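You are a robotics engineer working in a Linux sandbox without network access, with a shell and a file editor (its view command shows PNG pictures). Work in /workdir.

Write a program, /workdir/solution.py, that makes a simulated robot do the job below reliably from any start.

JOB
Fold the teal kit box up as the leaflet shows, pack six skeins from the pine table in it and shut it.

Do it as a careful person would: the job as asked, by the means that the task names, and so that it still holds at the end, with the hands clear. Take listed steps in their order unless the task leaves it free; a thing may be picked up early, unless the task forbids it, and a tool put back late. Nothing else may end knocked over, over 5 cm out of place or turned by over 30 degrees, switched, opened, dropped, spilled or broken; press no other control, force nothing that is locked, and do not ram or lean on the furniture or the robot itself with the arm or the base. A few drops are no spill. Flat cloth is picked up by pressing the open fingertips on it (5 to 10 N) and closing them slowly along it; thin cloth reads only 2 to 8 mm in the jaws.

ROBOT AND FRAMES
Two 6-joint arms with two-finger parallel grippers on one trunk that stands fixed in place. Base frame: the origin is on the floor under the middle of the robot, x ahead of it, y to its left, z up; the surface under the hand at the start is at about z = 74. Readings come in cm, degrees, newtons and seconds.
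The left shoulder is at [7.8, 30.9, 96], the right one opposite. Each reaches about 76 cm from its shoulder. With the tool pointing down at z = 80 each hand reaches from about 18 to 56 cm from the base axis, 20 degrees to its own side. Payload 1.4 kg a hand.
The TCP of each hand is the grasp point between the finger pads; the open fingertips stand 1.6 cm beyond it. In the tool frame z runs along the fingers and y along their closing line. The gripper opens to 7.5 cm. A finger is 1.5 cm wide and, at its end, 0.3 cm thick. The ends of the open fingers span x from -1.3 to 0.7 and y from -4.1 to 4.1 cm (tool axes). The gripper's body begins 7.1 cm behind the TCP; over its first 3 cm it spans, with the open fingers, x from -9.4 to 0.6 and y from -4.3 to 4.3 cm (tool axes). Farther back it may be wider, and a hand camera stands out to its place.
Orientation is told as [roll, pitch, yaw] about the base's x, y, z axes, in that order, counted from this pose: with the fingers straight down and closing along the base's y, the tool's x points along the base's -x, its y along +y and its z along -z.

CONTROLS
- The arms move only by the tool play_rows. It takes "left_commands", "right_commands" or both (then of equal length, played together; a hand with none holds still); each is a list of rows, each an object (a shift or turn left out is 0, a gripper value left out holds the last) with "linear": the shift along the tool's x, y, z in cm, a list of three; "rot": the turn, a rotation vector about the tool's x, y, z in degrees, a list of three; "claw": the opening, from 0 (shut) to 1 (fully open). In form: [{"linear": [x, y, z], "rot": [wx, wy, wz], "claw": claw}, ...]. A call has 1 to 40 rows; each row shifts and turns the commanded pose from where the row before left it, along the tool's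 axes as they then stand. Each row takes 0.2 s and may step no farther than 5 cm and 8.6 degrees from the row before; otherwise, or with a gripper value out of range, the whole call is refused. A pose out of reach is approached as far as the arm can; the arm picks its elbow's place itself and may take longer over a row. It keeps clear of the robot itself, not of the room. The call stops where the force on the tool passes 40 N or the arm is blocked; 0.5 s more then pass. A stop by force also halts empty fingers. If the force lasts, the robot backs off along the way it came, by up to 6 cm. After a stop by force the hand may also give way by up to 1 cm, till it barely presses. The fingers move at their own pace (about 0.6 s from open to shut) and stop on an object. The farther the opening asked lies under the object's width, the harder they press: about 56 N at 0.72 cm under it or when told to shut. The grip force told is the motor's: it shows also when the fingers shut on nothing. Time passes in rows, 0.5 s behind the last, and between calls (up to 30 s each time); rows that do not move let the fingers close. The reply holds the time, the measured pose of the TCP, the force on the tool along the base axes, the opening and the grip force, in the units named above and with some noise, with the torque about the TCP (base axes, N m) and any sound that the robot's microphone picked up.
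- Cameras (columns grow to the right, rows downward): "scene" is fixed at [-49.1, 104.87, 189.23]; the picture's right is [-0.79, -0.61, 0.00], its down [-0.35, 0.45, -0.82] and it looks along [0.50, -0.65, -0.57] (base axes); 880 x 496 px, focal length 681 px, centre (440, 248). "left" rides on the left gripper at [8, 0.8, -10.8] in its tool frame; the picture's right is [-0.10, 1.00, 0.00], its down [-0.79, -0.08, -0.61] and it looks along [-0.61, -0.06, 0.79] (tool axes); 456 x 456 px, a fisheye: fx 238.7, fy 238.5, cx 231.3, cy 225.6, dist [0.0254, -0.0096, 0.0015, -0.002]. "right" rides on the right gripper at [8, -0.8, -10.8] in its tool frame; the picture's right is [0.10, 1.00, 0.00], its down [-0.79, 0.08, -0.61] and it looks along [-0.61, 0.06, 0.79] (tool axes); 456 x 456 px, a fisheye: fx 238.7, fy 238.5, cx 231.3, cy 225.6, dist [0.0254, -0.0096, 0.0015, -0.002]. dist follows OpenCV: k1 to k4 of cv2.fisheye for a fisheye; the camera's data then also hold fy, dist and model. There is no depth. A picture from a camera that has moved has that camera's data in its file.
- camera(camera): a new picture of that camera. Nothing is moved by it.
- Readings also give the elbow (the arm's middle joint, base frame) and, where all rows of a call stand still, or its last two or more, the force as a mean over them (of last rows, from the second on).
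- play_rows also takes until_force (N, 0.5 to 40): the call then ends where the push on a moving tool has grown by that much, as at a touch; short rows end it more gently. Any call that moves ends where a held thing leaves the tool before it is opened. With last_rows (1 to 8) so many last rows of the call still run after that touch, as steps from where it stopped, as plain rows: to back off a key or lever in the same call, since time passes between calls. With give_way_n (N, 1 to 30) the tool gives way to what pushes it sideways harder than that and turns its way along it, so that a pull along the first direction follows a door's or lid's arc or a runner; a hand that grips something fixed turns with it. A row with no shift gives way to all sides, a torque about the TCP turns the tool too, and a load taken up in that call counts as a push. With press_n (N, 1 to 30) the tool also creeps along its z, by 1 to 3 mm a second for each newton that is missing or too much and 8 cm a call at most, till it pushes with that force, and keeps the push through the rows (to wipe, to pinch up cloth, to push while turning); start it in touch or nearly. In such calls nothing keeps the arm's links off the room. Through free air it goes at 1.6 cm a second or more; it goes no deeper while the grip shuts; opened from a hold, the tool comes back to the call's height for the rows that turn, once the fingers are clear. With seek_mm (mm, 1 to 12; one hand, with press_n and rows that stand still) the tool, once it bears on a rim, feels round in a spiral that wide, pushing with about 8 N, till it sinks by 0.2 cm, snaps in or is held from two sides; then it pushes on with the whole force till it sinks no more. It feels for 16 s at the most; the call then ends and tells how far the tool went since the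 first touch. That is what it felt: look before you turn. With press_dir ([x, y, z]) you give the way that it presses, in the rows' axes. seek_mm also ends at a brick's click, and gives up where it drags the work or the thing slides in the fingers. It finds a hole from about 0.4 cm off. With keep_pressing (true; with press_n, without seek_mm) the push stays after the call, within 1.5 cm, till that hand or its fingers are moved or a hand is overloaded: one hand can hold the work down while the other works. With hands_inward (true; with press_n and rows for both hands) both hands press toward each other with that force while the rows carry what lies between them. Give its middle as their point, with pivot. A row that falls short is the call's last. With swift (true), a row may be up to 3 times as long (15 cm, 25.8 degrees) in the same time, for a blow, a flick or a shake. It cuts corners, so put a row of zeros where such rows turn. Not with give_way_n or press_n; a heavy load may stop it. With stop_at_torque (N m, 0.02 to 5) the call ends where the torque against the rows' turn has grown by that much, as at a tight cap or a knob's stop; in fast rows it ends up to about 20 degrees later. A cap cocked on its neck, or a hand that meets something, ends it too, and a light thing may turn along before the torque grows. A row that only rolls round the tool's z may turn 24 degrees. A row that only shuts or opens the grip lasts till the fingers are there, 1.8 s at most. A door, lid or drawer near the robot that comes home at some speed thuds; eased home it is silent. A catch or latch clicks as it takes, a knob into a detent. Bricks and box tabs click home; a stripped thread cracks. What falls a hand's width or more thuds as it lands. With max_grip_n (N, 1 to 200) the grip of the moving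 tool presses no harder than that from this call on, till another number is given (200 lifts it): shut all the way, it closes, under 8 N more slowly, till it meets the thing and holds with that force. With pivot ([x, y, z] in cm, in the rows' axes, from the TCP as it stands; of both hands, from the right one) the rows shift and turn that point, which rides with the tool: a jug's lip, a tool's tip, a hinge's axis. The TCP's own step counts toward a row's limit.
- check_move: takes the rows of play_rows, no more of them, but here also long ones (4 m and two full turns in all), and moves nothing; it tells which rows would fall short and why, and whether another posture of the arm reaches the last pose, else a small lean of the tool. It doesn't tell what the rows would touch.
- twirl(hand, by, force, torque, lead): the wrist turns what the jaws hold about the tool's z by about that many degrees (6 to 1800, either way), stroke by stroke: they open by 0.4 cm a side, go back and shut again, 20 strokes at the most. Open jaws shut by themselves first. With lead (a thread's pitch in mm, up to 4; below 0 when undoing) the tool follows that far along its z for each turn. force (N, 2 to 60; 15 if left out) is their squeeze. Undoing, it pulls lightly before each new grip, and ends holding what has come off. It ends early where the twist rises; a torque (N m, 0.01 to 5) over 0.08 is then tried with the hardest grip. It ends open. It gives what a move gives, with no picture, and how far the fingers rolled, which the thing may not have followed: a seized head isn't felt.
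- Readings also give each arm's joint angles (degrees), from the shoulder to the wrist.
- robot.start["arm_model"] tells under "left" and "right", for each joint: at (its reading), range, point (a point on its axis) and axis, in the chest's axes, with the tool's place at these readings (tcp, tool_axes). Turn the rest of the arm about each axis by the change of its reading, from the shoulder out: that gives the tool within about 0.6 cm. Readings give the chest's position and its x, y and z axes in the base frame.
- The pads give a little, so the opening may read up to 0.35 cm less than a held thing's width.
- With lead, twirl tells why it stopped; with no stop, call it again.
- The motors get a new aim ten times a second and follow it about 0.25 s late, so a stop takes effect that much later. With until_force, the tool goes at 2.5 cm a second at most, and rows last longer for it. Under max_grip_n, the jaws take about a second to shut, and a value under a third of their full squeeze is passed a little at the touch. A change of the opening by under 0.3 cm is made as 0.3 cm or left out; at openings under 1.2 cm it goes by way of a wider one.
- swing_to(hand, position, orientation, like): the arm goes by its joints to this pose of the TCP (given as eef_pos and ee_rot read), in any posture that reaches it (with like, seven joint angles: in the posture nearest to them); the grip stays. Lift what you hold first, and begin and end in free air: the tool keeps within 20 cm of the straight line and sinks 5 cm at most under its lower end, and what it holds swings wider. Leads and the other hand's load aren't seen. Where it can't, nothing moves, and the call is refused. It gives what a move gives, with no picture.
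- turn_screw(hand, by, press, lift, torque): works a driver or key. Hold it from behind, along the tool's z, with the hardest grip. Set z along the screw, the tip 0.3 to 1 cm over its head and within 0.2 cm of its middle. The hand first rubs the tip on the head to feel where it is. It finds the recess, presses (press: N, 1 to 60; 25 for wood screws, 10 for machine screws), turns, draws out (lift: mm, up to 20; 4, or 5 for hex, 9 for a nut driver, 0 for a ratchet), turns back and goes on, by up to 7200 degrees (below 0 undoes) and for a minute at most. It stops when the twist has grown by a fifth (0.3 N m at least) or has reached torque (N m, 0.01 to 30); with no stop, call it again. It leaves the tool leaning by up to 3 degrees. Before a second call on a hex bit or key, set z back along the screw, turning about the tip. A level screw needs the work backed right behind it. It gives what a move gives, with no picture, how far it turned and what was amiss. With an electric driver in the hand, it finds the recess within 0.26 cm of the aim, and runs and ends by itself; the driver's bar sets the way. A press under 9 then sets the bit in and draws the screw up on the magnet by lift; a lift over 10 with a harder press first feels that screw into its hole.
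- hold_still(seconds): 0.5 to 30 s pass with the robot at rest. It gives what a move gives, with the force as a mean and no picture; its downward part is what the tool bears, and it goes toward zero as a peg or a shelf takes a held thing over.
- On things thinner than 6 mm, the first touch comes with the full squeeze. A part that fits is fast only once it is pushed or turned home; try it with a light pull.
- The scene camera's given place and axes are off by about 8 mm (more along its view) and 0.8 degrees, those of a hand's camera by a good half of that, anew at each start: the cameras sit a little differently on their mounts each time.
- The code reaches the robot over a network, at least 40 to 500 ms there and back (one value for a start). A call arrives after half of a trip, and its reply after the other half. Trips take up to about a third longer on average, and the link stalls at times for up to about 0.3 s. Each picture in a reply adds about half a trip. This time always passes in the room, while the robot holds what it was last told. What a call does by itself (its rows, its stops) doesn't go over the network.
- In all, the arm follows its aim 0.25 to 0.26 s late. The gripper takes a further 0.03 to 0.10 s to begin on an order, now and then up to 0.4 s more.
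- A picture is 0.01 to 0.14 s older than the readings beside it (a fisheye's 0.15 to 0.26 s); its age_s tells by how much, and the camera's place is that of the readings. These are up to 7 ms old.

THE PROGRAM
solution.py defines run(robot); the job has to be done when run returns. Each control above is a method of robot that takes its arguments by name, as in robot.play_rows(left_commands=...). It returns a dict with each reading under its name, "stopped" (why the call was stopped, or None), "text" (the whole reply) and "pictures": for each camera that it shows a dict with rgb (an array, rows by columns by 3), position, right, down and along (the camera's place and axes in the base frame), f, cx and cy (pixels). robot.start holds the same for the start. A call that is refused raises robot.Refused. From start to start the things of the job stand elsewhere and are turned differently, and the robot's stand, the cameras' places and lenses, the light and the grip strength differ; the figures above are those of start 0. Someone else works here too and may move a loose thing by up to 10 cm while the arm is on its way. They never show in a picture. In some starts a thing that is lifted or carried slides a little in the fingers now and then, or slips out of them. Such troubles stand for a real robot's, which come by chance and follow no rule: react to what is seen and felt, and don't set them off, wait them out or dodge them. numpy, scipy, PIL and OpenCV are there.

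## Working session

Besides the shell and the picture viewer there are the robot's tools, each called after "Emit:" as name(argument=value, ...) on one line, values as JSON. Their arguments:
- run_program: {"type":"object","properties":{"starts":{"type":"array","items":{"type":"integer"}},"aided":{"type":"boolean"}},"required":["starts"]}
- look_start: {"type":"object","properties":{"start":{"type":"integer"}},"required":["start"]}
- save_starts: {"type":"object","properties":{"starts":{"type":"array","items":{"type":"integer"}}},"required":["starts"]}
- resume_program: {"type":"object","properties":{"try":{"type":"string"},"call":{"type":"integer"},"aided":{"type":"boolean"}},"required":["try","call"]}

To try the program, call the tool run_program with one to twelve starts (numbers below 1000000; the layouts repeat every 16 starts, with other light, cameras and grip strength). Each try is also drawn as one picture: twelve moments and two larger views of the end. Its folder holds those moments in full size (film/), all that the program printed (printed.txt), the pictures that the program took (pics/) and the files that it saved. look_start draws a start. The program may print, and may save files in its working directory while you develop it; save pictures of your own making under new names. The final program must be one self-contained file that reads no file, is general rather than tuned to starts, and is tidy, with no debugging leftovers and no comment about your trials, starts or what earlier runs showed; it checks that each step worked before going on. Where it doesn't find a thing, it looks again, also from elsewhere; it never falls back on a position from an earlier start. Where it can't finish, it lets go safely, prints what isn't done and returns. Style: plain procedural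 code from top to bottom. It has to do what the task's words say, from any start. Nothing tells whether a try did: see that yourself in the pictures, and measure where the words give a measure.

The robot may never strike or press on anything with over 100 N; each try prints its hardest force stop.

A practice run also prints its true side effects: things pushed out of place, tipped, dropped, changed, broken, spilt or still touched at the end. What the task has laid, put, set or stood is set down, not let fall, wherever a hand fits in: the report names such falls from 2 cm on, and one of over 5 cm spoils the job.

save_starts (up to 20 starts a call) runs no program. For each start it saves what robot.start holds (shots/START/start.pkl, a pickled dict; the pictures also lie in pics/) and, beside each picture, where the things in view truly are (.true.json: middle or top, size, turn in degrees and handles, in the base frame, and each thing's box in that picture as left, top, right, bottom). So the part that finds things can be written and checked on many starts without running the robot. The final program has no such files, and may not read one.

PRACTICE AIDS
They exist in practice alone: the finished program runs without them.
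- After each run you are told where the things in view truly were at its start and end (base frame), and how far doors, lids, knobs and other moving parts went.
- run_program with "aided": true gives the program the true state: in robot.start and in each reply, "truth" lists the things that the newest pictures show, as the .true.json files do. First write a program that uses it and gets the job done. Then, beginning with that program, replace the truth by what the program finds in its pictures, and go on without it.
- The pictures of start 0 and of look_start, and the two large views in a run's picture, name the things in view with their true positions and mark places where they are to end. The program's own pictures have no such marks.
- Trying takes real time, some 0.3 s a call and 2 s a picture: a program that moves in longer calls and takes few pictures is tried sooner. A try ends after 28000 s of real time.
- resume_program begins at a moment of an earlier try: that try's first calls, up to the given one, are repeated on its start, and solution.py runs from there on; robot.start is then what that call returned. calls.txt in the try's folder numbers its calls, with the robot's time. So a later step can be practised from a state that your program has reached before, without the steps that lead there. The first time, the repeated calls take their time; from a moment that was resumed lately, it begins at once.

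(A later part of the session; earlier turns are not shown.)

```bash
cd /workdir; for f in f2 f4 e7 e8 f5 f6; do echo "#### $f"; cat dev/$f.py; done
```

```text
#### f2

def lift_front(s, y=3):
    H = [HAND[s]]
    t = lambda x, z, f=(0, 0), lean=8, gap=7.5: mat(s, [x, y, z], 0, lean, -90, gap, -1, [f[0], 0, f[1]], np.interp(z, [4, 8], [0, -10]))
    go(s, [t(-13, 8), t(-14, 2.5), t(-17.6, 1.5)]); shot(H[0], 'edge')
    go(s, [t(-17.4, -.3, (0, -4)), t(-16.6, -.3, (2, -4)), t(-16.6, -.3, (8, -2))], speed=5); say('edge', H)
    def w(a, n, u=3):
        return t(-6.9 - 9.6 * cosd(a), 9.6 * sind(a) - .3, (n * cosd(a) + u * sind(a), u * cosd(a) - n * sind(a)), gap=np.interp(a, [30, 60], [7.5, 3]))
    for a, n, u in ((12, 8, 1.5), (25, 8, 2.5), (40, 8, 2.5), (55, 7, 2.5), (70, 6, 2.5), (90, 5, 2.5)):
        go(s, [w(a - 7, n, u), w(a, n, u)], speed=8); say(a, H)
    shot(H[0], 'up')
    wait(4)
    go(s, [w(75, 0, 0), t(-13, 8, gap=3), t(-13, 13, gap=3)]); say('free', H)

def roll_front(s, y=3):
    H = [HAND[s]]
    t = lambda x, z, f=(0, 0), gap=4.5, lean=0: mat(s, [x, y, z], 0, lean, -90, gap, 1, [f[0], 0, f[1]], -10)
    go(s, [t(-14.3, 11, gap=0), t(-14.3, 5.5, gap=0)])
    go(s, [t(-12, 6.6, (1.5, 0), 0), t(-9.5, 7.8, (2, 0), 2), t(-7, 8.2, (2, 0), 4.5)], speed=8); say('push', H)
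    w = lambda a, u=4.5, gap=4.5, r=3.7: t(-6.7 + r * sind(a), 4.8 + r * cosd(a), (u * cosd(a), -u * sind(a)), gap)
    for a in (20, 45, 70, 90):
        go(s, [w(a - 10), w(a)], speed=6); say(a, H)
    shot(H[0], 'flat'); shot(HAND[-s], 'flat'); mark('half')
    go(s, t(-3.1, 3.6, (0, -4), 4.6), speed=6); say('down', H)
    go(s, t(-3.6, 2.4, (0, -4), 3.6), speed=6); say('down', H); shot(H[0], 'down')
    go(s, t(-4.0, 1.3, (0, -2), 3.1), speed=6); say('down', H)
    go(s, [t(-5.0, 1.3, (0, 0), 2.1), t(-6.5, 1.3, (0, 0), 0)], speed=3, max_grip_n=40); wait(2); say('shut', H); shot(H[0], 'shut')
    go(s, t(-5.0, 1.3, (0, 0), 3.1), speed=3); wait(1); say('open', H)
    go(s, t(-5.0, 12, (0, 0), 3.1)); say('free', H); shot(H[0], 'free')

def grip(s, gap, force=200):
    S['r'] = S['robot'].play_rows(**{HAND[s] + '_commands': [{'claw': gap / 7.5}]}, max_grip_n=force); truth(S['r']); S['calls'] += 1
    S['aim'][HAND[s]] = dict(S['aim'][HAND[s]], gap=gap)

def turned(w, axis, deg, about, push=None):
    B = S['box']; R = rot(axis, deg); c = np.array(about, float)
    return dict(w, T=B @ frame(R, c - R @ c) @ inv(B) @ w['T'], push=w['push'] if push is None else B[:3, :3] @ np.array(push, float))

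def tip_forward(s, top=45):
    H = [HAND[s]]
    w = lambda z, gap: mat(s, [1, 9.85, z], 0, 0, 0, gap, tilt=20)
    go(s, [w(8, 4), w(1.8, 4)]); grip(s, 0); say('pinch', H)
    p = w(1.8, 0)
    for a in np.linspace(0, top, 4)[1:]:
        go(s, [turned(p, [0, 1, 0], -b, [-6.9, 0, 0], [0, 0, -min(b / 3, 6)]) for b in (a - 8, a)], speed=8); say(a, H)
    wait(5); say('top', H); shot(HAND[-s]); shot('scene')
    go(s, [turned(p, [0, 1, 0], -b, [-6.9, 0, 0]) for b in np.linspace(top, 0, 6)], speed=8); say('back', H)
    grip(s, 4); go(s, w(8, 4)); say('free', H); shot(HAND[-s])

def push_front(s, y=3):
    H = [HAND[s]]
    t = lambda x, z, f=(0, 0), lean=8, gap=3: mat(s, [x, y, z], 0, lean, -90, gap, -1, [f[0], 0, f[1]], np.interp(z, [2, 6], [0, -10]))
    def w(a, n, u=3, r=9.6):
        return t(-6.9 - r * cosd(a), r * sind(a) - 2, (n * cosd(a) + u * sind(a), u * cosd(a) - n * sind(a)))
    go(s, [t(-16.4, 6, lean=4), t(-16.4, 2.3, lean=4)])
    for a, n, u in ((30, 3, 1), (45, 3, 2.5), (60, 2, 2.5), (75, 1, 2.5), (90, 0, 3)):
        go(s, [w(a - 7, n, u), w(a, n, u)], speed=8); say(a, H)
    wait(4); shot(H[0], 'up')
    go(s, [w(75, 0, 0), t(-13, 8), t(-12, 13)]); say('free', H)

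def crease_rim(s, y=2, top=118):
    H = [HAND[s]]
    def w(front, way, gap=0., f=(0, 0), r=3.2):
        return mat(s, [-6.9 - 4.7 * cosd(front) - r * cosd(way), y, .13 + 4.7 * sind(front) + r * sind(way)], 0, 90 - way, -90, gap, 0, [f[0], 0, f[1]])
    t = lambda x, z: mat(s, [x, y, z], 0, 0, -90, 7.5, -1)
    go(s, [t(-14.3, 12), t(-14.3, 6.2)]); go(s, [t(-13, 6.2), w(65, 85, 3)], speed=6); grip(s, 0); say('pinch', H)
    go(s, [w(55, 90, 0, (0, -3)), w(35, 95, 0, (0, -5))], speed=8); say('', H)
    go(s, [w(8, 100, 0, (0, -6)), w(5, top, 0, (0, -6))], speed=8); say('', H); wait(5); shot(HAND[-s])
    go(s, [w(25, top), w(55, 115)], speed=8); say('', H)
    grip(s, 4); go(s, [w(55, 110, 4, r=5), mat(s, [-9, y, 11], 0, 0, -90, 4)]); say('free', H); shot(HAND[-s])

def roll_front(s, y=3):
    H = [HAND[s]]
    t = lambda x, z, f=(0, 0), gap=4.5, lean=0: mat(s, [x, y, z], 0, lean, -90, gap, 1, [f[0], 0, f[1]], -10)
    def w(front, way, u, gap=4.5, r=3.9):
        return t(-6.9 - 4.7 * cosd(front) - r * cosd(way) - .3 * sind(way), .13 + 4.7 * sind(front) + r * sind(way) - .1 * cosd(way), (u * sind(way), u * cosd(way)), gap)
    go(s, [t(-12, 11, gap=2), t(-12, 7, gap=2)])
    for a in ((55, 115, 1), (70, 138, 2), (82, 160, 3), (86, 180, 3.5)):
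        go(s, w(*a), speed=6); say(a, H)
    shot(H[0], 'flat'); shot(HAND[-s], 'flat'); mark('half')
    go(s, t(-3.1, 3.6, (0, -4), 4.3), speed=6); say('down', H)
    go(s, t(-3.6, 2.4, (0, -4), 3.5), speed=6); say('down', H); shot(H[0], 'down')
    go(s, t(-4.0, 1.3, (0, -2), 3.1), speed=6); say('down', H)
    go(s, [t(-5.0, 1.3, (0, 0), 2.1), t(-6.3, 1.3, (0, 0), .7)], speed=3); grip(s, 0); wait(2); say('shut', H); shot(H[0], 'shut')
    go(s, t(-5.0, 1.3, (0, 0), 3.1), speed=3); wait(1); say('open', H)
    go(s, t(-5.0, 12, (0, 0), 3.1)); say('free', H); shot(H[0], 'free')
#### f4

def lift_front(s, y=3):
    H = [HAND[s]]
    a0 = S['ang'].get('front', 21)
    t = lambda x, z, f=(0, 0), lean=0, gap=3: mat(s, [x, y, z], 0, lean, -90, gap, -1, [f[0], 0, f[1]], np.interp(z, [2, 6], [0, -10]))
    e = lambda a, n, u, r=9.85: t(-6.9 - r * cosd(a), r * sind(a) - 1.7, (n, u))
    go(s, [t(-17.4, 6), t(-17.4, 9.85 * sind(a0) - 1.7)])
    go(s, [e(a0, 0, 0), e(a0 + 2, 3, 2)], speed=5); say('edge', H)
    for a, n, u in ((35, 3, 3), (50, 3, 2), (65, 3, 1), (80, 3, 0), (92, 3, 0)):
        go(s, [e(a - 7, n, u), e(a, n, u)], speed=8); say(a, H)
    wait(4)
    go(s, [e(70, 0, 0), t(-14.3, 7)]); say('free', H)

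def roll_virgin(s, y=3):
    H = [HAND[s]]
    t = lambda x, z, f=(0, 0), gap=4.5, lean=0, finger=1: mat(s, [x, y, z], 0, lean, -90, gap, finger, [f[0], 0, f[1]], -10)
    w = lambda a, n, u, gap=0., r=3.9: t(-6.9 + r * sind(a) - .3 * cosd(a), 4.83 + r * cosd(a) + .1 * sind(a), (n * cosd(a) - u * sind(a), -n * sind(a) - u * cosd(a)), gap)
    go(s, [t(-14.3, 10, gap=3, finger=-1), t(-14.3, 10, gap=0), t(-14.3, 10, gap=0), t(-14.3, 6.1, gap=0)])
    go(s, [t(-12.4, 6.6, gap=0), t(-10, 8.1, (1.5, 0), 0), w(0, 2.5, 0)], speed=8); say('up', H)
    for a, n, u, g in ((20, 6, 2, 0), (45, 6, 2, 2), (70, 6, 1, 4.3), (90, 6, 0, 4.6)):
        go(s, w(a, n, u, g), speed=6); say(a, H)
    shot(H[0], 'flat'); mark('half')
    go(s, t(-7.3, 3.6, (0, -6), 4.1, 0, -1), speed=6); say('down', H)
    go(s, t(-7.3, 2.6, (0, -6), 3.8, 0, -1), speed=6); say('down', H)
    go(s, t(-7.25, 1.6, (0, -4), 3.4, 0, -1), speed=6); say('down', H); shot(H[0], 'down')
    go(s, t(-7.25, 1.3, (0, -2), 2.5, 0, -1), speed=6); say('down', H)
    go(s, [t(-7.1, 1.3, (0, 0), 1.2, 0, -1)], speed=3); say('down', H); grip(s, 0); wait(2); say('shut', H); shot(H[0], 'shut'); mark('shut')
    go(s, t(-5.0, 1.3, (0, 0), 3.1), speed=3); wait(1); say('open', H)
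    go(s, t(-5.0, 12, (0, 0), 3.1)); say('free', H); shot(H[0], 'free')
#### e7

def run(robot):
    begin(robot)
    hold(1, 0, 4); fold_side(-1); unhold(1); park(1)
    hold(-1, 0, 3); fold_side(1); shot('left'); unhold(-1); rebox(); mark('sides')
    hold(-1, 4.5, 4, 15); fold_ear(1, -1, 149); unhold(-1); park(-1)
    hold(1, 4.5, 4, 15); fold_ear(-1, -1, 152); shot('right'); unhold(1); park(-1); rebox(); mark('ears')
    tip_forward(1); rebox(); mark('tipped')
    hold(1, 4, 4.4, 30, -130, 28, 98)
    lift_front(-1, 4); mark('front')
    roll_virgin(-1, 4); mark('rolled')
#### e8

def run(robot):
    begin(robot)
    s = -1; H = ['right']; y = 5.5
    t = lambda x, z, f=(0, 0), gap=0., lean=0, finger=0: mat(s, [x, y, z], 0, lean, -90, gap, finger, [f[0], 0, f[1]], -10)
    go(s, t(-6.55, 2.2, (0, 4)), speed=3); wait(1); say('lift', H); mark('lifted')
    for f in (5, 12, 20):
        go(s, t(-6.55, 2.0, (0, -f)), speed=3); say(f, H)
    grip(s, 0, 15); say('light', H)
    go(s, t(-6.55, 1.8, (0, -20)), speed=3); wait(1); say('push', H)
    go(s, t(-6.55, 1.8), speed=3)
    go(s, t(-6.55, 1.8, gap=3), speed=3); wait(1); say('open', H)
    go(s, t(-6.55, 10, gap=3)); say('free', H); shot('right'); shot('left'); mark('locked')
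#### f5

MIR = np.diag([1., -1., 1.])
def on(s, name, angles, p, way, face=1, gap=0., off=0., finger=0, push=(0, 0, 0)):
    """Left-hand waypoint (mirrored for s=-1): tip at blank point p of a panel, fingers pointing along `way` in its plane."""
    F = panel_frames(angles)[name]
    z = np.array([cosd(way), sind(way), 0]); y = np.array([0, 0, face])
    R = F[:3, :3] @ np.array([np.cross(y, z), y, z]).T
    q = apply(F, [p[0], p[1], CARD / 2 + off])
    M = MIR if s < 0 else np.eye(3)
    return at(M @ q, R=M @ R @ M, gap=gap, finger=finger * s, push=M @ np.array(push, float))

def reach(s, ws):
    h = HAND[s]; arm = S['arm'][h]; q = None; out = []
    for w in ws:
        q, e = ik(arm, w['T'] @ frame(p=-TIP), q)
        lim = np.minimum(q - arm['range'][:, 0], arm['range'][:, 1] - q)
        X = spheres(h, q, w['gap']); Y = X[X[:, 4] > 0]
        plat = (np.linalg.norm(np.maximum(np.abs(X[:, :3] - [0, 0, 87.5]) - [15, 38, 2.5], 0), axis=1) - X[:, 3]).min()
        print('  q', q.round(), 'err %.1f lim %.0f j%d tab %.1f plat %.1f' % (e, lim.min(), lim.argmin() + 1, (Y[:, 2] - Y[:, 3] - TABLE).min(), plat))
        out.append((q, w['gap']))
    return out
def apart(s, A, B):
    print('  apart', [('%.1f' % v[0], v[1]) for v in [clearance({HAND[s]: a[0], HAND[-s]: b[0]}, {HAND[s]: a[1], HAND[-s]: b[1]})['hands'] for a in A for b in B]])
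#### f6

def grab_front(s, y=7, lean=30, to=None):
    w = lambda z, gap, f=0: mat(s, [-6.5, y, z], -90, lean, 0, gap, 0, (0, 0, -f))
    go(s, [w(10, 4), w(2.7, 4)]); go(s, w(2.7, 1.2), speed=5); grip(s, 0, 25)
    if to: S['box'] = frame(Rz(to[2]), [to[0], to[1], 74]); go(s, w(2.7, 0, 0), speed=5)
    go(s, w(2.7, 0, 4)); say('grab', [HAND[s]])
    S['hold' + HAND[s]] = [w(2.7, 0), w(2.7, 4), w(2.7, 4), w(11, 4)]

def back_ear(s, top=150):
    H = [HAND[s]]; n = 'bear' + 'RL'[s > 0]
    def w(a, gap=0., z=2.5):
        d = np.array([cosd(a), -sind(a), 0])
        return mat(s, np.array([6.55, 9.75, z]) + 3.2 * d, 0, 0, -a, gap)
    a0 = -21
    go(s, [w(a0, 5, 9), w(a0, 5)]); say('down', H)
    go(s, w(a0, .6), speed=5); grip(s, 0); say('pinch', H)
    go(s, [w(a) for a in np.linspace(a0, top, 12)], speed=8); wait(6); say('top', H)
    go(s, [w(a) for a in np.linspace(top, top * .58, 5)], speed=8)
    go(s, [w(top * .58, 3), w(top * .58, 3, 9)], speed=10); say('free', H)

def tip_back(s, to, top=62, t0=-38):
    H = [HAND[s]]
    w = lambda z, gap: mat(s, [2.5 - (z - 2.2) * sind(-t0), 9.75, 2.2 + (z - 2.2) * cosd(t0)], 0, 0, 0, gap, tilt=t0)
    go(s, [w(9, 4), w(2.2, 4)]); go(s, w(2.2, .6), speed=5); grip(s, 0); say('pinch', H)
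    B0 = S['box']; B1 = frame(Rz(to[2]), [to[0], to[1], 74]); ws = []
    for b in np.linspace(0, top, 9):
        S['box'] = blend(B0, B1, min(1, b / 40))
        ws.append(turned(w(2.2, 0), [0, 1, 0], b, [6.9, 0, 0], [0, 0, -min(b / 3, 5)]))
    go(s, ws, speed=8); say('top', H); wait(5); say('top', H); shot(HAND[-s]); shot('scene')
    go(s, [turned(w(2.2, 0), [0, 1, 0], b, [6.9, 0, 0]) for b in np.linspace(top, 33, 4)], speed=8); say('33', H)
    return w

def tip_back(s, to, top=62, t0=-38):
    H = [HAND[s]]
    w = lambda z, gap: mat(s, [2.5 - (z - 2.2) * sind(-t0), 9.75, 2.2 + (z - 2.2) * cosd(t0)], 0, 0, 0, gap, tilt=t0)
    go(s, [mat(s, [2, 9.75, 10], gap=4, tilt=t0), w(5.5, 4), w(2.2, 4)]); go(s, w(2.2, .6), speed=5); grip(s, 0); say('pinch', H)
    B0 = S['box']; B1 = frame(Rz(to[2]), [to[0], to[1], 74]); ws = []
    for b in np.linspace(0, top, 9):
        S['box'] = blend(B0, B1, min(1, b / 40))
        ws.append(turned(w(2.2, 0), [0, 1, 0], b, [6.9, 0, 0], [0, 0, -min(b / 3, 5)]))
    go(s, ws, speed=8); say('top', H); wait(5); say('top', H); shot(HAND[-s]); shot('scene')
    ws = []
    for b in np.linspace(top, 0, 9):
        S['box'] = blend(B0, B1, min(1, b / 40))
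        ws.append(turned(w(2.2, 0), [0, 1, 0], b, [6.9, 0, 0]))
    go(s, ws, speed=8); say('down', H)
    grip(s, 4); go(s, [w(5.5, 4), mat(s, [2, 9.75, 10], gap=4, tilt=t0)]); say('free', H); shot(HAND[-s])

def raise_lid(s, a0=34):
    H = [HAND[s]]
    t = lambda x, z, f=(0, 0), gap=7.5: mat(s, [x, 11.8, z], -90, 45, 0, gap, 1, [f[0], 0, f[1]])
    e = lambda a, n, u, gap=7.5: t(6.9 + 16.2 * cosd(a), 16.2 * sind(a) - 2.2, (-n, u), gap)
    x = 6.9 + 16.4 * cosd(a0) + 1.3
    go(s, [t(x, 16), t(x, 16.2 * sind(a0) - 2.2)]); shot(H[0], 'behind')
    go(s, [e(a0, 0, 0), e(a0 + 2, 2, 1.5)], speed=5); say('edge', H)
    for a, n, u in [v for v in ((35, 2, 2), (45, 2, 1.5), (60, 2, 1), (75, 2, 0), (92, 2, 0)) if v[0] > a0 + 8]:
        go(s, [e(a - 7, n, u), e(a, n, u)], speed=8); say(a, H)
    wait(5); say('up', H); shot(H[0], 'up')

def twist_wing(s, top=115):
    H = [HAND[s]]
    w = lambda b, a, gap=0.: on(s, 'wingL', dict(back=b, wingL=a), (20.7, 12.2), -130, -1, gap)
    go(s, w(90, 0, .8), speed=5); grip(s, 0); say('pinch', H)
    go(s, [w(np.interp(a, [0, 50, 90, 120], [90, 75, 75, 85]), a) for a in np.linspace(0, top, 9)], speed=8); wait(5); say('top', H); shot('scene')
    go(s, [w(np.interp(a, [0, 50, 90, 120], [65, 65, 75, 85]), a) for a in np.linspace(top, top * .58, 4)], speed=8); say('rest', H)

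def let_wing(s, top=105, b=55):
    H = [HAND[s]]; a = top * .58
    w = lambda b, gap=0., p=(20.7, 12.2): on(s, 'wingL', dict(back=b, wingL=a), p, -130, -1, gap)
    go(s, w(b), speed=8); go(s, [w(b, 2.5), w(b, 2.5, (23.5, 16))], speed=8); say('free', H)

def nip_wing(s, b0, gap=1.5):
    H = [HAND[s]]
    def w(b, y, d, g):
        q = on(s, 'lid', dict(back=b), (20.3, y), -130, -1, g, d, -1)
        if b < 72:
            R = on(s, 'lid', dict(back=72), (20.3, y), -130, -1)['T'][:3, :3]
            p = apply(q['T'], [0, q['y'], 0]); q['T'] = frame(R, p) @ frame(p=[0, -q['y'], 0])
        return q
    go(s, [w(b0, 17, 4, 5), w(b0, 13.5, 2.2, 5)]); shot(H[0], 'before')
    go(s, w(b0, 9.3, 2.2, 5), speed=5); say('90', H)
    go(s, w(b0 + 5, 8.3, 2.2, 3.2), speed=5); say('', H)
    go(s, w(70, 7.5, 2.2, 2.6), speed=5); say('', H)
    go(s, w(70, 5.2, 2.2, 2.4), speed=5); say('', H)
    go(s, w(70, 5.2, gap - .13, gap), speed=3); wait(5); say('nip', H); shot(H[0], 'nip')
    go(s, w(60, 5.2, 4.6, 6), speed=5); say('open', H)
    go(s, w(55, 14, 4.6, 7), speed=8); say('free', H); shot(H[0], 'after')

def nip_wing(s, b0=44, last=1.5):
    H = [HAND[s]]
    def w(edge, z, dl, gap, lean=0):
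        """edge: (x, y) of the far finger's straight edge."""
        c = np.array(edge) + .7 * np.array([sind(dl), cosd(dl)])
        return mat(s, [c[0], c[1], z], 0, lean, 90 - dl, gap, -1)
    def k(th, dl, a=1.1, X=7.0):
        L = np.array([-3.8 * cosd(th), 3.8 * sind(th)]) + a * np.array([cosd(dl), sind(dl)])
        gap = (L[1] + .25) / cosd(dl)
        return w([X, 9.3 - L[0] - gap * sind(dl)], 13.8, dl, gap)
    x, z = 6.9 + 21.3 * cosd(b0) + 1.5, 21.3 * sind(b0)
    go(s, [w([x - 8, 8], z + 6, 50, 7.5, 15), w([x, 7], z + 2, 50, 7.5, 15), w([x + .7, 7], z - 2.2, 50, 7.5, 15)]); shot(H[0], 'behind')
    go(s, [w([17, 7], 14.5, 50, 7.5, 8), w([12, 7], 14.5, 50, 7.5), w([7, 7], 13.8, 50, 7.5)], speed=10); say('up', H); shot(H[0], 'up')
    for th, dl in ((62, 50), (80, 48), (100, 42), (120, 32), (140, 22), (152, 14)):
        go(s, k(th, dl), speed=5); say(th, H)
    go(s, w([7, 4.7], 13.8, 10, last), speed=3); wait(5); say('nip', H); shot(H[0], 'nip')
    go(s, [k(140, 22), k(120, 32), k(100, 42), w([7, 7], 13.8, 50, 7.5)], speed=8); say('open', H)
    go(s, [w([12, 7], 14.5, 50, 7.5), w([17, 7], 15.5, 50, 7.5, 8), w([x - 2, 7], z + 3, 50, 7.5, 15), w([x - 8, 8], z + 7, 50, 7.5, 15)], speed=10); say('free', H); shot(H[0], 'after')

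def twist_flap(s, top=130, b0=44, way=-165, y=5.5):
    H = [HAND[s]]
    w = lambda b, a, gap=0., x=26., off=0., finger=0: on(s, 'flap', dict(back=b, flap=a), (x, y), way, -1, gap, off, finger)
    t = lambda x, z, lean: turned(mat(s, [x, y, z], -90, 180 + way, 0, 5, 1), [0, 1, 0], -lean, [x, 0, z])
    x, z = 6.9 + 21.3 * cosd(b0) + 1.5, 21.3 * sind(b0)
    go(s, [t(x - 6, z + 6, 10), t(x, z + 2, 10), t(x + .5, z - 2.2, 10)]); shot(H[0], 'behind')
    go(s, [t(17, 16, 5), t(12, 18, 0), t(7.2, 19.1, 0)], speed=10); say('up', H)
    go(s, w(90, 0, .8), speed=5); grip(s, 0); say('pinch', H)
    b = lambda a: np.interp(a, [0, 40, top], [90, 65, 38])
    go(s, [w(b(a), a) for a in np.linspace(0, top, 10)], speed=8); wait(5); say('top', H); shot('scene')
    go(s, [w(44, a) for a in np.linspace(top, top * .58, 5)], speed=8); say('rest', H)
    go(s, [w(44, top * .58, 3), w(44, top * .58, 3, 32)], speed=8); say('free', H); shot(H[0])

def near(angles, tag=''):
    if not S.get('dry'): return
    from scipy.spatial import cKDTree
    tree = cKDTree(apply(S['box'], panel_points(dict(dict(sideL=90, sideR=90, front=90, rim=90, inner=90, fearL=90, fearR=90, bearL=90, bearR=90), **angles))))
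    for h in HANDS:
        X = spheres(h, S['q'][h], S['aim'][h]['gap']); X = X[X[:, 4] > 0]
        d = tree.query(X[:, :3])[0] - X[:, 3]
        print('near', tag, h, round(d.min(), 1), PART[int(X[d.argmin(), 4])])

def nip_wing(s, b0=44, last=1.6):
    H = [HAND[s]]
    def w(edge, z, dl, gap, lean=0, f=0):
        c = np.array(edge) + .7 * np.array([sind(dl), cosd(dl)])
        return mat(s, [c[0], c[1], z], 0, lean, 90 - dl, gap, -1, [0, -f, 0])
    def k(u, d, dl, f=0):
        gap = (d + .25) / cosd(dl)
        return w([7, 9.3 - u - gap * sind(dl)], 13.8, dl, gap, 0, f)
    x, z = 6.9 + 21.3 * cosd(b0) + 1.5, 21.3 * sind(b0)
    go(s, [w([x - 8, 8], z + 6, 55, 7.5, 15), w([x, 7], z + 2, 55, 7.5, 15), w([x + .7, 7], z - 2.2, 55, 7.5, 15)])
    go(s, [w([17, 7], 14.5, 55, 7.5, 8), w([12, 7], 14.5, 55, 7.5), w([7, 7.4], 13.8, 58, 7.5)], speed=10); say('up', H)
    go(s, k(-2.6, 2.4, 58), speed=5); say('beside', H); shot(H[0], 'beside')
    for u, d, dl, f in ((0, 2.4, 50, 1), (2, 2.4, 40, 2), (4, 2.4, 28, 2), (4.8, 2.3, 18, 2)):
        go(s, k(u, d, dl, f), speed=5); say(u, H)
    go(s, k(4.8, last - .25, 8, 1), speed=3); wait(5); say('nip', H); shot(H[0], 'nip')
    go(s, k(4, 4.5, 12), speed=8); say('open', H)
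    go(s, [k(1.5, 5.5, 35), w([7, 7], 13.8, 50, 7.5)], speed=8); say('open', H)
    go(s, [w([12, 7], 14.5, 50, 7.5), w([17, 7], 15.5, 50, 7.5, 8), w([x - 2, 7], z + 3, 50, 7.5, 15), w([x - 8, 8], z + 7, 50, 7.5, 15)], speed=10); say('free', H)

def nip_flap(s, b0=44, y=4.5, last=.6):
    H = [HAND[s]]
    def k(D, lean, u, gap, f=0):
        """Far fingertip on the lid's back, u below the flap's crease; fingers leaning back by lean."""
        b = min(D - 5, 88); F = panel_frames(dict(back=b, lid=D - b))['lid']
        p = apply(F, [24.4 - u, y, 0])
        return turned(mat(s, p, -90, 25, 0, gap, 1), [0, 1, 0], lean, p, f * np.array([-cosd(D), 0, -sind(D)]))
    t = lambda x, z, lean: turned(mat(s, [x, y, z], -90, 25, 0, 7.5, 1), [0, 1, 0], -lean, [x, 0, z])
    x, z = 6.9 + 17.5 * cosd(b0) + 1.5, 17.5 * sind(b0)
    go(s, [t(x - 4, z + 9, 5), t(x, z + 5, 5), t(x + .3, z - 1.8, 5)]); shot(H[0], 'behind')
    go(s, [k(b0 + 6, -5, 2.2, 7.5), k(70, 0, 1.8, 7.5), k(90, 10, 1.4, 7.5), k(104, 24, 1.1, 7.5)], speed=10); say('up', H); near(dict(back=88, lid=20, flap=80, wingL=93, wingR=93)); shot(H[0], 'up')
    go(s, k(104, 24, 1.1, 3.5), speed=5); say('over', H); shot(H[0], 'over')
    for a in ((102, 17, 2, 3.1, 1), (97, 8, 3, 2.8, 2), (92, 4, 4, 2.7, 2), (90, 3, 5, 2.6, 2)):
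        go(s, k(*a), speed=5); say(a, H)
    go(s, k(90, 0, 5, last, 1), speed=3); wait(5); say('nip', H); shot(H[0], 'nip')
    go(s, k(90, 0, 4, 7.5), speed=8); say('open', H)
    go(s, [k(70, 0, 2.5, 7.5), k(b0 + 6, -5, 2.2, 7.5), t(x + 1, z, 5), t(x, z + 9, 5)], speed=10); say('free', H); shot(H[0], 'after')
```

```bash
cd /workdir; for f in e9 e11; do echo "#### $f"; cat dev/$f.py; done; grep -n "def mat" -A22 dev/motion2.py; grep -n "def turned" -A12 dev/*.py | head -40
```

```text
#### e9

def run(robot):
    begin(robot); rebox()
    unhold(-1); park(-1); go(1, mat(1, [-4, 14, 20], -90, 20, 0, 4)); rebox(); grab_front(1, 7.8, 36, (32, 0, 0))
    go(-1, mat(-1, [4, 20, 18], -90, 30, 30, 7.5))
    raise_lid(-1, 44); twist_wing(-1, 110); let_wing(-1, 110); go(-1, mat(-1, [8, 16, 22], -90, 20, 60, 4)); rebox(); mark('wing60')
    nip_wing(-1, 44, 1.7); rebox(); mark('wingR')
    twist_flap(-1, 135, way=-180); rebox(); mark('flap')
    nip_flap(-1); mark('nipped')
#### e11

def corner(s, D, phi, u, r, y=1., side=20, f=None, gap=None, lam=None):
    b = min(D - 5, 88); F = panel_frames(dict(back=b, lid=D - b, flap=phi))
    p1 = apply(F['lid'], [24.4 - u, y, -.15]); p2 = apply(F['flap'], [24.4 + r, y, -.05])
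    d = p1 - p2
    lam = np.degrees(np.arctan2(d[2], d[0])) if lam is None else lam
    f = max(0, .146 * np.radians(phi - 57) / r * 100) if f is None else f
    push = f * F['flap'][:3, 2] + (1 + f * max(0, -cosd(phi))) * F['lid'][:3, 2]
    return turned(mat(s, p1, -90, side, 0, np.linalg.norm(d) if gap is None else gap, 1), [0, 1, 0], -lam, p1, push)

def tuck(s, b0=44, y=3.):
    H = [HAND[s]]
    t = lambda x, z, lean: turned(mat(s, [x, y, z], -90, 25, 0, 7.5, 1), [0, 1, 0], -lean, [x, 0, z])
    x, z = 6.9 + 17.5 * cosd(b0) + 1.5, 17.5 * sind(b0)
    go(s, [t(x - 3, z + 9, 10), t(x, z + 5, 5), t(x + .3, z - 1.8, 5)])
    k = lambda D, lam, u, gap: corner(s, D, 57, u, 2.4, y, 25, 0, gap, lam)
    go(s, [k(b0 + 6, 5, 2.2, 7.5), k(70, 0, 1.8, 7.5), k(90, -10, 1.4, 7.5)], speed=10)
    S['box'] = frame(p=[36, 0, 74])
    move(**{HAND[s]: k(115, -22, .9, 7.5), HAND[-s]: mat(-s, [-6.5, 7.8, 2.7], -90, 36, 0, 0, 0, (0, 0, -2))}, speed=5); rebox(); go(s, k(115, -22, .9, 7.5)); say('up', H)
    go(s, k(115, -22, .9, 3.1), speed=5); say('over', H); shot(H[0], 'over')
    go(s, corner(s, 115, 85, 2.0, 2.4, y, 25), speed=4); say('85', H)
    go(s, corner(s, 115, 98, 2.8, 2.4, y, 25), speed=4); say('98', H); mark('bent')
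    w = lambda d, gap: mat(-s, [-6.5, 7.8 + d * sind(36), 2.7 + d * cosd(36)], -90, 36, 0, gap)
    go(-s, [w(0, 0), w(0, 1.8), w(0, 1.8), w(5, 1.8), mat(-s, [-4, 17, 8], -90, 45, 0, 1.8)], speed=8); say('let go', H)
    v = lambda x, y_, z, f=0: mat(-s, [x, y_ + 1.5, z], -90, 58, 0, 0, 0, (-f, 0, 0)) if 0 else turned(mat(-s, [x, y_ + 1.5, z], -90, 58, 0, 0, 0, (-f, 0, 0)), [0, 0, 1], 14 * s, [x, -s * (y_ + 1.5), z])
    go(-s, [v(10, 12, 8), v(10, 1, 3)], speed=12); go(-s, v(7.3, 0, 2.8, 1), speed=4); say('behind'); shot(HAND[-s]); mark('behind')

def tuck2(s, y=3.):
    H = [HAND[s]]
    v = lambda x, y_, z, f=0: turned(mat(-s, [x, y_ + 1.5, z], -90, 58, 0, 0, 0, (-f, 0, 0)), [0, 0, 1], 14 * s, [x, -s * (y_ + 1.5), z])
    for D, phi, u, r, f, g in ((130, 105, 3.2, 3., 4, 3), (145, 112, 4, 3.3, 6, 5), (145, 112, 4, 3.3, 8, 6), (152, 112, 4.3, 3.3, 8, 6), (158, 112, 4.5, 3.2, 8, 6), (164, 112, 4.5, 2.6, 8, 6), (170, 105, 4.5, 1.8, 6, 5)):
        w = corner(s, D, phi, u, r, y, 25, f); w['push'] = S['box'][:3, :3] @ (f * np.array([-cosd(D), 0, -sind(D)]) + np.array([-sind(D), 0, cosd(D)]))
        move(**{HAND[s]: w, HAND[-s]: v(7.3, 0, 2.8, g)}, speed=5); say(D); log('   near', apply(inv(S['box']) @ true_pose(HAND[s]), TIP - [0, s * S['r'][HAND[s] + '_opening'] / 2, 0]))
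    shot('scene'); shot(H[0])
    move(**{HAND[s]: corner(s, 171, 90, 4, 1.3, y, 25, 0, 7.5, 0), HAND[-s]: v(7.3, 0, 2.8, 1)}, speed=5); say('open')
    p = lambda z, f: mat(s, [-3.5, y, z], -90, 25, 0, 7.5, 1, (0, 0, -f))
    go(s, [p(6, 2), p(5, 6)], speed=4); say('home'); wait(6); say('home')
    go(s, [p(5, 0), p(6, 0)], speed=3); say('up'); go(s, p(14, 0)); say('up')
    go(-s, [v(10, 1, 3), v(10, 12, 9)]); say('free'); wait(10); say('10 s'); shot(H[0]); shot(HAND[-s]); wait(30); say('40 s')

def run(robot):
    begin(robot)
    tuck2(-1); mark('closed')
dev/f2.py:35:def turned(w, axis, deg, about, push=None):
dev/f2.py-36-    B = S['box']; R = rot(axis, deg); c = np.array(about, float)
dev/f2.py-37-    return dict(w, T=B @ frame(R, c - R @ c) @ inv(B) @ w['T'], push=w['push'] if push is None else B[:3, :3] @ np.array(push, float))
dev/f2.py-38-
dev/f2.py-39-def tip_forward(s, top=45):
dev/f2.py-40-    H = [HAND[s]]
dev/f2.py-41-    w = lambda z, gap: mat(s, [1, 9.85, z], 0, 0, 0, gap, tilt=20)
dev/f2.py-42-    go(s, [w(8, 4), w(1.8, 4)]); grip(s, 0); say('pinch', H)
dev/f2.py-43-    p = w(1.8, 0)
dev/f2.py-44-    for a in np.linspace(0, top, 4)[1:]:
dev/f2.py-45-        go(s, [turned(p, [0, 1, 0], -b, [-6.9, 0, 0], [0, 0, -min(b / 3, 6)]) for b in (a - 8, a)], speed=8); say(a, H)
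dev/f2.py-46-    wait(5); say('top', H); shot(HAND[-s]); shot('scene')
dev/f2.py-47-    go(s, [turned(p, [0, 1, 0], -b, [-6.9, 0, 0]) for b in np.linspace(top, 0, 6)], speed=8); say('back', H)
```

```bash
cd /workdir; ls runs | tr '\n' ' '; echo; for r in 034 037 038 039 040; do d=$(ls -d runs/${r}_*|head -1); echo "## $d"; tail -n 42 $d/log.txt | cut -c1-210; done
```

```text
002_start7 003_start7 004_start7 005_start7 006_start7 007_start7 008_start7 009_start7 010_start7 011_start7 012_start7 013_start7 014_start7 015_start7 016_start7 017_start7 018_start7 019_start7 020_start7 021_start7 022_start7 023_start7 024_start7 025_start7 026_start7 027_start7 028_start7 029_start7 030_start7 031_start7 032_start7 033_start7 034_start7 035_start7 036_start7 037_start7 038_start7 039_start7 040_start7 041_start7 042_start7 043_start7 044_start7 045_start7 046_start7 047_start7 048_start7 049_start7 050_start7 051_start7 052_start7 053_start7 054_start0 054_start10 054_start13 054_start14 054_start2 054_start5 055_start0 055_start3 056_start0 057_start0 058_start7 059_start0 059_start3 060_start0 060_start3 061_start0 061_start3 062_start0 062_start3 
## runs/034_start7
4 edge r 0.04 -13.97 -0.38 F-0.0 8.9 -2.4 o7.5 box 38.8 3.0 74.1 2.0 0 | 
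5 lift r 0.15 -13.65 1.32 F-0.2 10.0 2.5 o7.5 box 38.8 3.0 74.1 2.0 0 | sideR=20
6 rest r 0.18 -15.47 0.12 F0.2 0.3 -0.3 o7.5 box 38.8 3.0 74.1 2.0 0 | sideR=6
7 under r 0.01 -13.71 -0.34 F-0.2 5.6 -2.9 o7.5 box 38.8 3.0 74.1 2.0 0 | sideR=9
8 135 r 0.13 -7.10 2.33 F-0.4 2.3 -1.7 o7.5 box 38.8 3.0 74.1 2.0 0 | sideR=134
9 top r 0.09 -6.74 1.72 F0.9 7.8 -15.1 o7.5 box 38.8 3.0 74.1 2.0 0 | bearR=-16 fearR=-16 sideR=143
10 top r 0.09 -6.45 1.32 F0.7 6.3 -13.3 o7.5 box 38.8 3.0 74.1 2.0 0 | bearR=-47 fearR=-47 sideR=152
11 free r 0.10 -12.97 8.65 F-0.2 -0.4 1.6 o7.5 box 38.8 3.0 74.1 2.0 0 | bearR=-21 sideR=88
17 edge l 0.00 13.87 -0.36 F0.1 -8.8 -2.1 o7.5 box 38.8 3.0 74.1 2.0 0 | bearR=-21 fearR=-21 sideR=88
18 lift l 0.06 13.44 1.72 F-0.1 -9.5 3.0 o7.5 box 38.8 3.0 74.1 2.0 0 | bearR=-21 fearR=-21 sideL=24 sideR=88
19 rest l -0.29 15.58 -0.06 F0.3 0.1 0.7 o7.5 box 38.8 3.0 74.1 2.0 0 | bearR=-21 fearR=-21 sideL=5 sideR=88
20 under l -0.15 13.57 -0.19 F-0.1 -6.0 -4.5 o7.5 box 38.8 3.0 74.1 2.0 0 | bearR=-21 fearR=-21 sideL=11 sideR=88
21 135 l -0.08 7.18 2.43 F0.5 -3.2 -2.1 o7.5 box 38.8 3.0 74.1 2.0 0 | bearR=-21 fearR=-21 sideL=134 sideR=88
22 top l -0.12 6.82 1.81 F0.7 -8.0 -14.9 o7.4 box 38.8 3.0 74.1 2.0 0 | bearL=-15 bearR=-21 fearL=-15 fearR=-21 sideL=143 sideR=88
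23 top l -0.12 6.55 1.44 F0.5 -6.3 -12.8 o7.5 box 38.8 2.9 74.1 2.0 0 | bearL=-47 bearR=-21 fearL=-47 fearR=-21 sideL=152 sideR=88
24 free l -0.14 13.04 8.94 F-0.0 0.4 1.3 o7.5 box 38.8 2.9 74.1 2.0 0 | bearR=-21 fearL=-21 fearR=-21 sideL=88 sideR=88
MARK sides call 26 time 58.5
29 down l -10.32 14.13 2.58 F0.2 -0.1 -0.6 o7.5 box 38.8 3.0 74.1 2.0 0 | bearR=-21 fearL=-21 sideL=88 sideR=88
31 pinch l -8.92 7.61 2.58 F0.3 -0.0 -1.1 o0.2 box 38.8 3.0 74.1 2.0 0 | bearR=-21 fearL=40 sideL=91 sideR=88
33 top l -4.03 8.21 2.44 F0.4 -0.2 -0.7 o0.2 box 38.8 3.0 74.1 2.0 0 | bearL=-21 bearR=-21 fearL=149 sideL=91 sideR=88
35 free l -6.57 6.66 7.91 F-0.1 -0.3 1.4 o3.0 box 38.8 3.0 74.1 2.0 0 | bearR=-21 fearL=88 sideL=88 sideR=88
40 down r -10.38 -14.12 2.49 F0.1 0.0 -0.3 o7.5 box 38.8 3.0 74.1 2.0 0 | bearL=-21 fearL=88 fearR=-21 sideL=88 sideR=88
42 pinch r -8.55 -7.95 2.66 F-0.7 0.7 0.1 o0.2 box 38.7 3.0 74.1 1.0 0 | bearL=-21 fearL=87 fearR=40 sideL=88 sideR=90
44 top r -4.85 -8.75 2.45 F0.9 1.0 -0.8 o0.2 box 38.9 2.9 74.2 2.0 0 | bearL=-21 fearL=87 fearR=148 sideL=88 sideR=91
46 free r -6.42 -6.80 8.02 F-0.5 0.5 0.3 o3.0 box 39.0 2.8 74.1 2.0 0 | bearL=-21 fearL=87 fearR=87 sideL=88 sideR=88
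MARK ears call 49 time 125.4
51 pinch l 0.63 9.98 1.92 F0.4 0.0 0.9 o0.2 box 38.9 3.0 74.2 2.0 0 | bearL=-21 fearL=87 fearR=87 sideL=90
52 15.0 l -0.05 9.93 3.71 F0.3 0.0 -5.3 o0.2 box 38.5 3.1 75.8 2.0 14 | back=-1 bearL=-21 fearL=87 fearR=87 front=14 sideL=90
53 30.0 l -1.22 9.93 5.47 F0.6 0.1 -7.5 o0.2 box 37.8 3.0 77.4 2.0 29 | back=-1 bearL=-21 bearR=-21 fearL=87 front=28 sideL=89
54 45.0 l -2.93 9.81 6.93 F1.3 -0.1 -7.3 o0.2 box 36.7 3.0 78.9 2.0 44 | back=-1 bearL=-21 bearR=-21 fearL=87 front=44 sideL=90 sideR=88
55 top l -2.93 9.81 6.93 F1.3 -0.1 -7.3 o0.2 box 36.7 3.0 78.9 2.0 44 | back=-1 bearL=-21 bearR=-21 fearL=87 front=44 sideL=90 sideR=88
58 back l 0.71 9.88 1.97 F0.7 0.3 2.1 o0.2 box 38.8 2.8 74.2 1.0 0 | bearL=-21 fearL=87 front=22 sideL=90
60 free l 0.83 9.96 7.94 F0.7 0.1 2.2 o4.0 box 38.8 2.8 74.2 1.0 0 | bearL=-21 fearL=87 front=22 sideL=88
MARK tipped call 61 time 144.4
## runs/037_start7
resumed /workdir/runs/034_start7/state_tipped.pkl
65 edge r -16.47 -5.64 2.54 F3.9 0.2 -0.0 o3.0 box 38.8 2.8 74.1 1.0 0 | bearL=-21 fearL=87 fearR=86 front=17 sideL=88
66 35 r -15.60 -5.65 4.49 F4.3 0.4 -1.0 o3.0 box 38.8 2.8 74.1 1.0 0 | bearL=-21 fearL=87 fearR=86 front=28 inner=1 rim=2 sideL=88
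67 50 r -14.12 -5.65 6.32 F4.5 0.5 -1.0 o3.0 box 38.8 2.8 74.1 1.0 0 | bearL=-21 fearL=87 fearR=86 front=37 inner=5 rim=6 sideL=88
68 65 r -11.36 -5.58 7.82 F4.0 0.6 -3.4 o3.0 box 38.8 2.8 74.1 1.0 0 | bearL=-21 fearL=87 fearR=86 front=54 inner=8 rim=9 sideL=88
69 80 r -7.97 -5.31 8.20 F2.4 -0.1 -0.6 o3.0 box 38.8 2.8 74.1 1.0 0 | bearL=-21 fearR=88 front=76 inner=6 rim=8 sideL=88 sideR=88
70 92 r -5.84 -5.37 8.23 F2.2 -0.1 -0.1 o3.0 box 38.8 2.8 74.1 1.0 0 | bearL=-21 fearR=90 front=90 inner=6 rim=8 sideL=88 sideR=88
72 free r -14.46 -5.50 6.85 F0.0 -0.1 1.1 o3.0 box 38.8 2.8 74.1 1.0 0 | bearL=-21 fearL=88 fearR=87 front=50 inner=1 rim=1 sideL=88
MARK front call 72 time 165.7
74 up r -7.26 -5.65 9.15 F3.3 0.6 -3.1 o0.2 box 38.7 2.8 74.1 1.0 0 | bearL=-21 fearR=89 front=82 inner=7 rim=2 sideL=88 sideR=88
75 20 r -6.21 -5.73 9.10 F6.3 0.7 -7.5 o0.2 box 38.7 2.8 74.1 1.0 0 | bearL=-21 fearR=90 front=91 inner=2 rim=1 sideL=88 sideR=88
76 45 r -4.05 -5.68 7.17 F2.5 0.2 -3.5 o2.0 box 38.7 2.8 74.1 1.0 0 | bearL=-21 fearR=90 front=90 inner=15 rim=7 sideL=88 sideR=88
77 70 r -4.38 -6.21 4.84 F1.2 -0.0 -0.9 o4.4 box 38.7 2.8 74.1 1.0 0 | bearL=-21 fearR=88 front=74 inner=12 rim=5 sideL=88 sideR=88
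78 90 r -4.52 -6.52 3.14 F0.2 -0.0 0.6 o4.7 box 38.7 2.8 74.1 1.0 0 | bearL=-21 fearR=88 front=71 inner=13 rim=5 sideL=88 sideR=88
MARK half call 79 time 173.0
80 down r -8.74 -6.54 2.38 F1.2 0.0 -1.1 o4.1 box 38.7 2.8 74.1 1.0 0 | bearL=-21 fearR=88 front=73 inner=12 rim=5 sideL=88 sideR=88
81 down r -8.80 -6.54 1.35 F1.2 0.1 -1.1 o3.8 box 38.7 2.8 74.1 1.0 0 | bearL=-21 fearR=88 front=73 inner=12 rim=5 sideL=88 sideR=88
STOPPED stopped in row 1 (right hand): the held thing left the tool; the commanded pose is now the measured one
82 down r -7.31 -6.54 1.11 F0.0 0.0 0.0 o3.4 box 38.9 2.8 74.2 1.0 0 | bearL=-21 fearR=88 front=71 inner=13 rim=5 sideL=88 sideR=88
84 down r -8.49 -6.36 1.05 F1.4 0.8 -1.8 o3.4 box 39.0 2.9 74.1 0.0 0 | bearL=-21 fearR=88 front=70 inner=12 rim=5 sideL=88 sideR=88
85 down r -7.89 -6.25 1.06 F0.9 0.9 -0.2 o3.4 box 39.0 2.9 74.1 0.0 0 | bearL=-21 fearR=88 front=70 inner=12 rim=5 sideL=88 sideR=88
87 shut r -7.89 -6.24 1.06 F0.9 0.9 -0.3 o3.4 box 39.0 2.9 74.1 0.0 0 | bearL=-21 fearR=88 front=70 inner=12 rim=5 sideL=88 sideR=88
MARK shut call 88 time 182.7
90 open r -5.74 -6.21 1.01 F0.9 0.9 -0.6 o3.4 box 39.0 2.9 74.1 0.0 0 | bearL=-21 fearR=88 front=70 inner=12 rim=5 sideL=88 sideR=88
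91 free r -5.09 -6.59 10.15 F-2.3 1.1 7.0 o3.4 box 37.9 2.3 79.3 -2.0 29 | back=15 bearL=-34 fearR=84 front=51 inner=5 sideL=92 sideR=86
MARK rolled call 92 time 187.4
## runs/038_start7
resumed /workdir/runs/037_start7/state_front.pkl
74 up r -6.57 -5.71 8.62 F1.3 0.4 0.8 o0.0 box 38.8 2.8 74.1 1.0 0 | bearL=-21 fearR=90 front=90 inner=3 rim=4 sideL=88 sideR=88
75 20 r -5.15 -5.79 8.20 F3.6 0.5 -2.2 o0.0 box 38.8 2.8 74.1 1.0 0 | bearL=-21 fearR=90 front=91 inner=12 rim=15 sideL=88 sideR=88
76 45 r -4.30 -5.78 7.56 F2.9 0.5 -5.7 o2.0 box 38.9 2.7 74.1 2.0 0 | bearL=-21 fearR=91 front=91 inner=14 rim=30 sideL=88 sideR=88
77 70 r -3.28 -5.67 5.77 F0.5 -0.0 -3.9 o4.3 box 38.9 2.7 74.1 2.0 0 | bearL=-21 fearR=92 front=91 inner=13 rim=63 sideL=88 sideR=88
78 90 r -3.19 -5.64 4.25 F-0.2 -0.2 -4.2 o4.6 box 38.9 2.7 74.1 2.0 0 | bearL=-21 fearR=92 front=91 inner=11 rim=89 sideL=89 sideR=89
MARK half call 79 time 173.9
80 down r -7.35 -5.69 3.47 F0.0 0.2 -6.0 o4.0 box 38.9 2.7 74.1 2.0 0 | bearL=-21 fearR=91 front=91 inner=14 rim=98 sideL=90 sideR=90
81 down r -7.03 -5.54 2.68 F-0.3 0.4 -7.1 o3.7 box 38.9 2.7 74.1 2.0 0 | bearL=-21 fearR=90 front=90 inner=25 rim=98 sideL=90 sideR=90
82 down r -7.01 -5.48 2.16 F0.3 0.9 -8.6 o3.4 box 38.9 2.7 74.1 2.0 0 | bearL=-21 fearR=90 front=90 inner=35 rim=98 sideL=90 sideR=90
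84 down r -7.03 -5.43 1.80 F0.2 0.7 -5.9 o2.5 box 38.9 2.7 74.1 2.0 0 | bearL=-21 fearR=90 front=90 inner=53 rim=98 sideL=90 sideR=90
85 down r -6.60 -5.47 1.86 F-0.4 0.9 -3.1 o1.8 box 38.9 2.7 74.1 2.0 0 | bearL=-21 fearR=90 front=89 inner=73 rim=89 sideL=90 sideR=90
87 shut r -6.58 -5.51 1.87 F-0.5 1.0 -3.5 o1.8 box 38.9 2.7 74.1 2.0 0 | bearL=-21 fearR=90 front=89 inner=77 rim=86 sideL=90 sideR=90
MARK shut call 88 time 184.5
90 open r -4.17 -5.35 1.94 F-0.6 0.6 -2.9 o3.1 box 38.9 2.7 74.1 2.0 0 | bearL=-21 fearR=90 front=88 inner=62 rim=85 sideL=90 sideR=90
91 free r -5.02 -5.59 11.93 F-0.4 0.2 0.5 o3.1 box 38.9 2.7 74.1 2.0 0 | bearL=-21 fearL=88 fearR=87 front=52 inner=42 rim=56 sideL=88
MARK rolled call 92 time 188.7
## runs/039_start7
resumed /workdir/runs/038_start7/state_shut.pkl
90 (1.8, 33.7) r -6.05 -5.51 2.09 F-0.8 0.6 -1.5 o1.6 box 38.9 2.7 74.2 2.0 1 | back=1 bearL=-21 fearR=90 front=89 inner=83 rim=82 sideL=89 sideR=89
92 (2.1, 49.6) r -6.10 -5.53 2.25 F-0.8 0.7 -1.0 o1.4 box 38.9 2.7 74.3 2.0 1 | back=2 bearL=-21 fearR=90 front=89 inner=92 rim=77 sideL=89 sideR=89
94 (2.4, 44.3) r -6.26 -5.54 2.38 F-0.6 0.5 -0.1 o0.9 box 38.9 2.7 74.4 2.0 2 | back=2 bearL=-21 fearR=90 front=90 inner=109 rim=70 sideL=89 sideR=89
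96 (2.8, 42.0) r -6.32 -5.53 2.36 F-0.9 0.1 2.4 o0.9 box 38.9 2.7 74.4 2.0 2 | back=2 bearL=-21 fearR=90 front=90 inner=110 rim=70 sideL=89 sideR=89
100 open r -6.10 -5.42 2.31 F-0.7 0.2 -0.2 o3.0 box 38.9 2.7 74.1 2.0 0 | bearL=-21 fearL=89 front=87 inner=81 rim=70 sideL=89 sideR=89
## runs/040_start7
resumed /workdir/runs/038_start7/state_shut.pkl
90 lift r -6.08 -5.53 2.75 F-0.7 0.8 1.4 o1.1 box 39.0 2.7 74.6 2.0 3 | back=4 bearL=-21 fearL=90 front=89 inner=102 rim=72 sideL=89 sideR=89
MARK lifted call 90 time 187.9
91 5 r -6.29 -5.52 2.11 F-0.5 0.5 -5.6 o1.1 box 38.9 2.7 74.3 2.0 1 | back=1 bearL=-21 fearL=90 front=90 inner=103 rim=70 sideL=89 sideR=89
92 12 r -6.53 -5.56 1.79 F-0.2 0.2 -10.9 o0.8 box 38.9 2.7 74.1 2.0 0 | bearL=-21 fearL=90 front=90 inner=111 rim=69 sideL=89 sideR=89
93 20 r -6.59 -5.57 1.74 F0.2 0.2 -18.9 o0.8 box 38.9 2.7 74.1 2.0 0 | bearL=-21 fearL=90 front=90 inner=111 rim=70 sideL=89 sideR=89
94 light r -6.60 -5.55 1.69 F0.1 0.1 -18.4 o0.9 box 38.9 2.7 74.1 2.0 0 | bearL=-21 fearL=90 front=90 inner=106 rim=74 sideL=89 sideR=89
TEXT ['heard: click, click']
96 push r -6.61 -5.57 1.57 F0.3 0.2 -19.7 o0.9 box 38.9 2.7 74.1 2.0 0 | bearL=-21 fearL=90 front=90 inner=100 rim=80 sideL=89 sideR=89
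99 open r -6.41 -5.36 1.70 F-0.3 0.0 -0.3 o3.0 box 38.9 2.7 74.1 2.0 0 | bearL=-21 fearL=90 front=90 inner=99 rim=80 sideL=89 sideR=89
100 free r -6.38 -5.43 10.02 F0.1 0.4 -0.8 o3.0 box 38.9 2.7 74.1 2.0 0 | bearL=-21 fearL=90 front=90 inner=99 rim=80 sideL=89 sideR=89
MARK locked call 102 time 200.9
```

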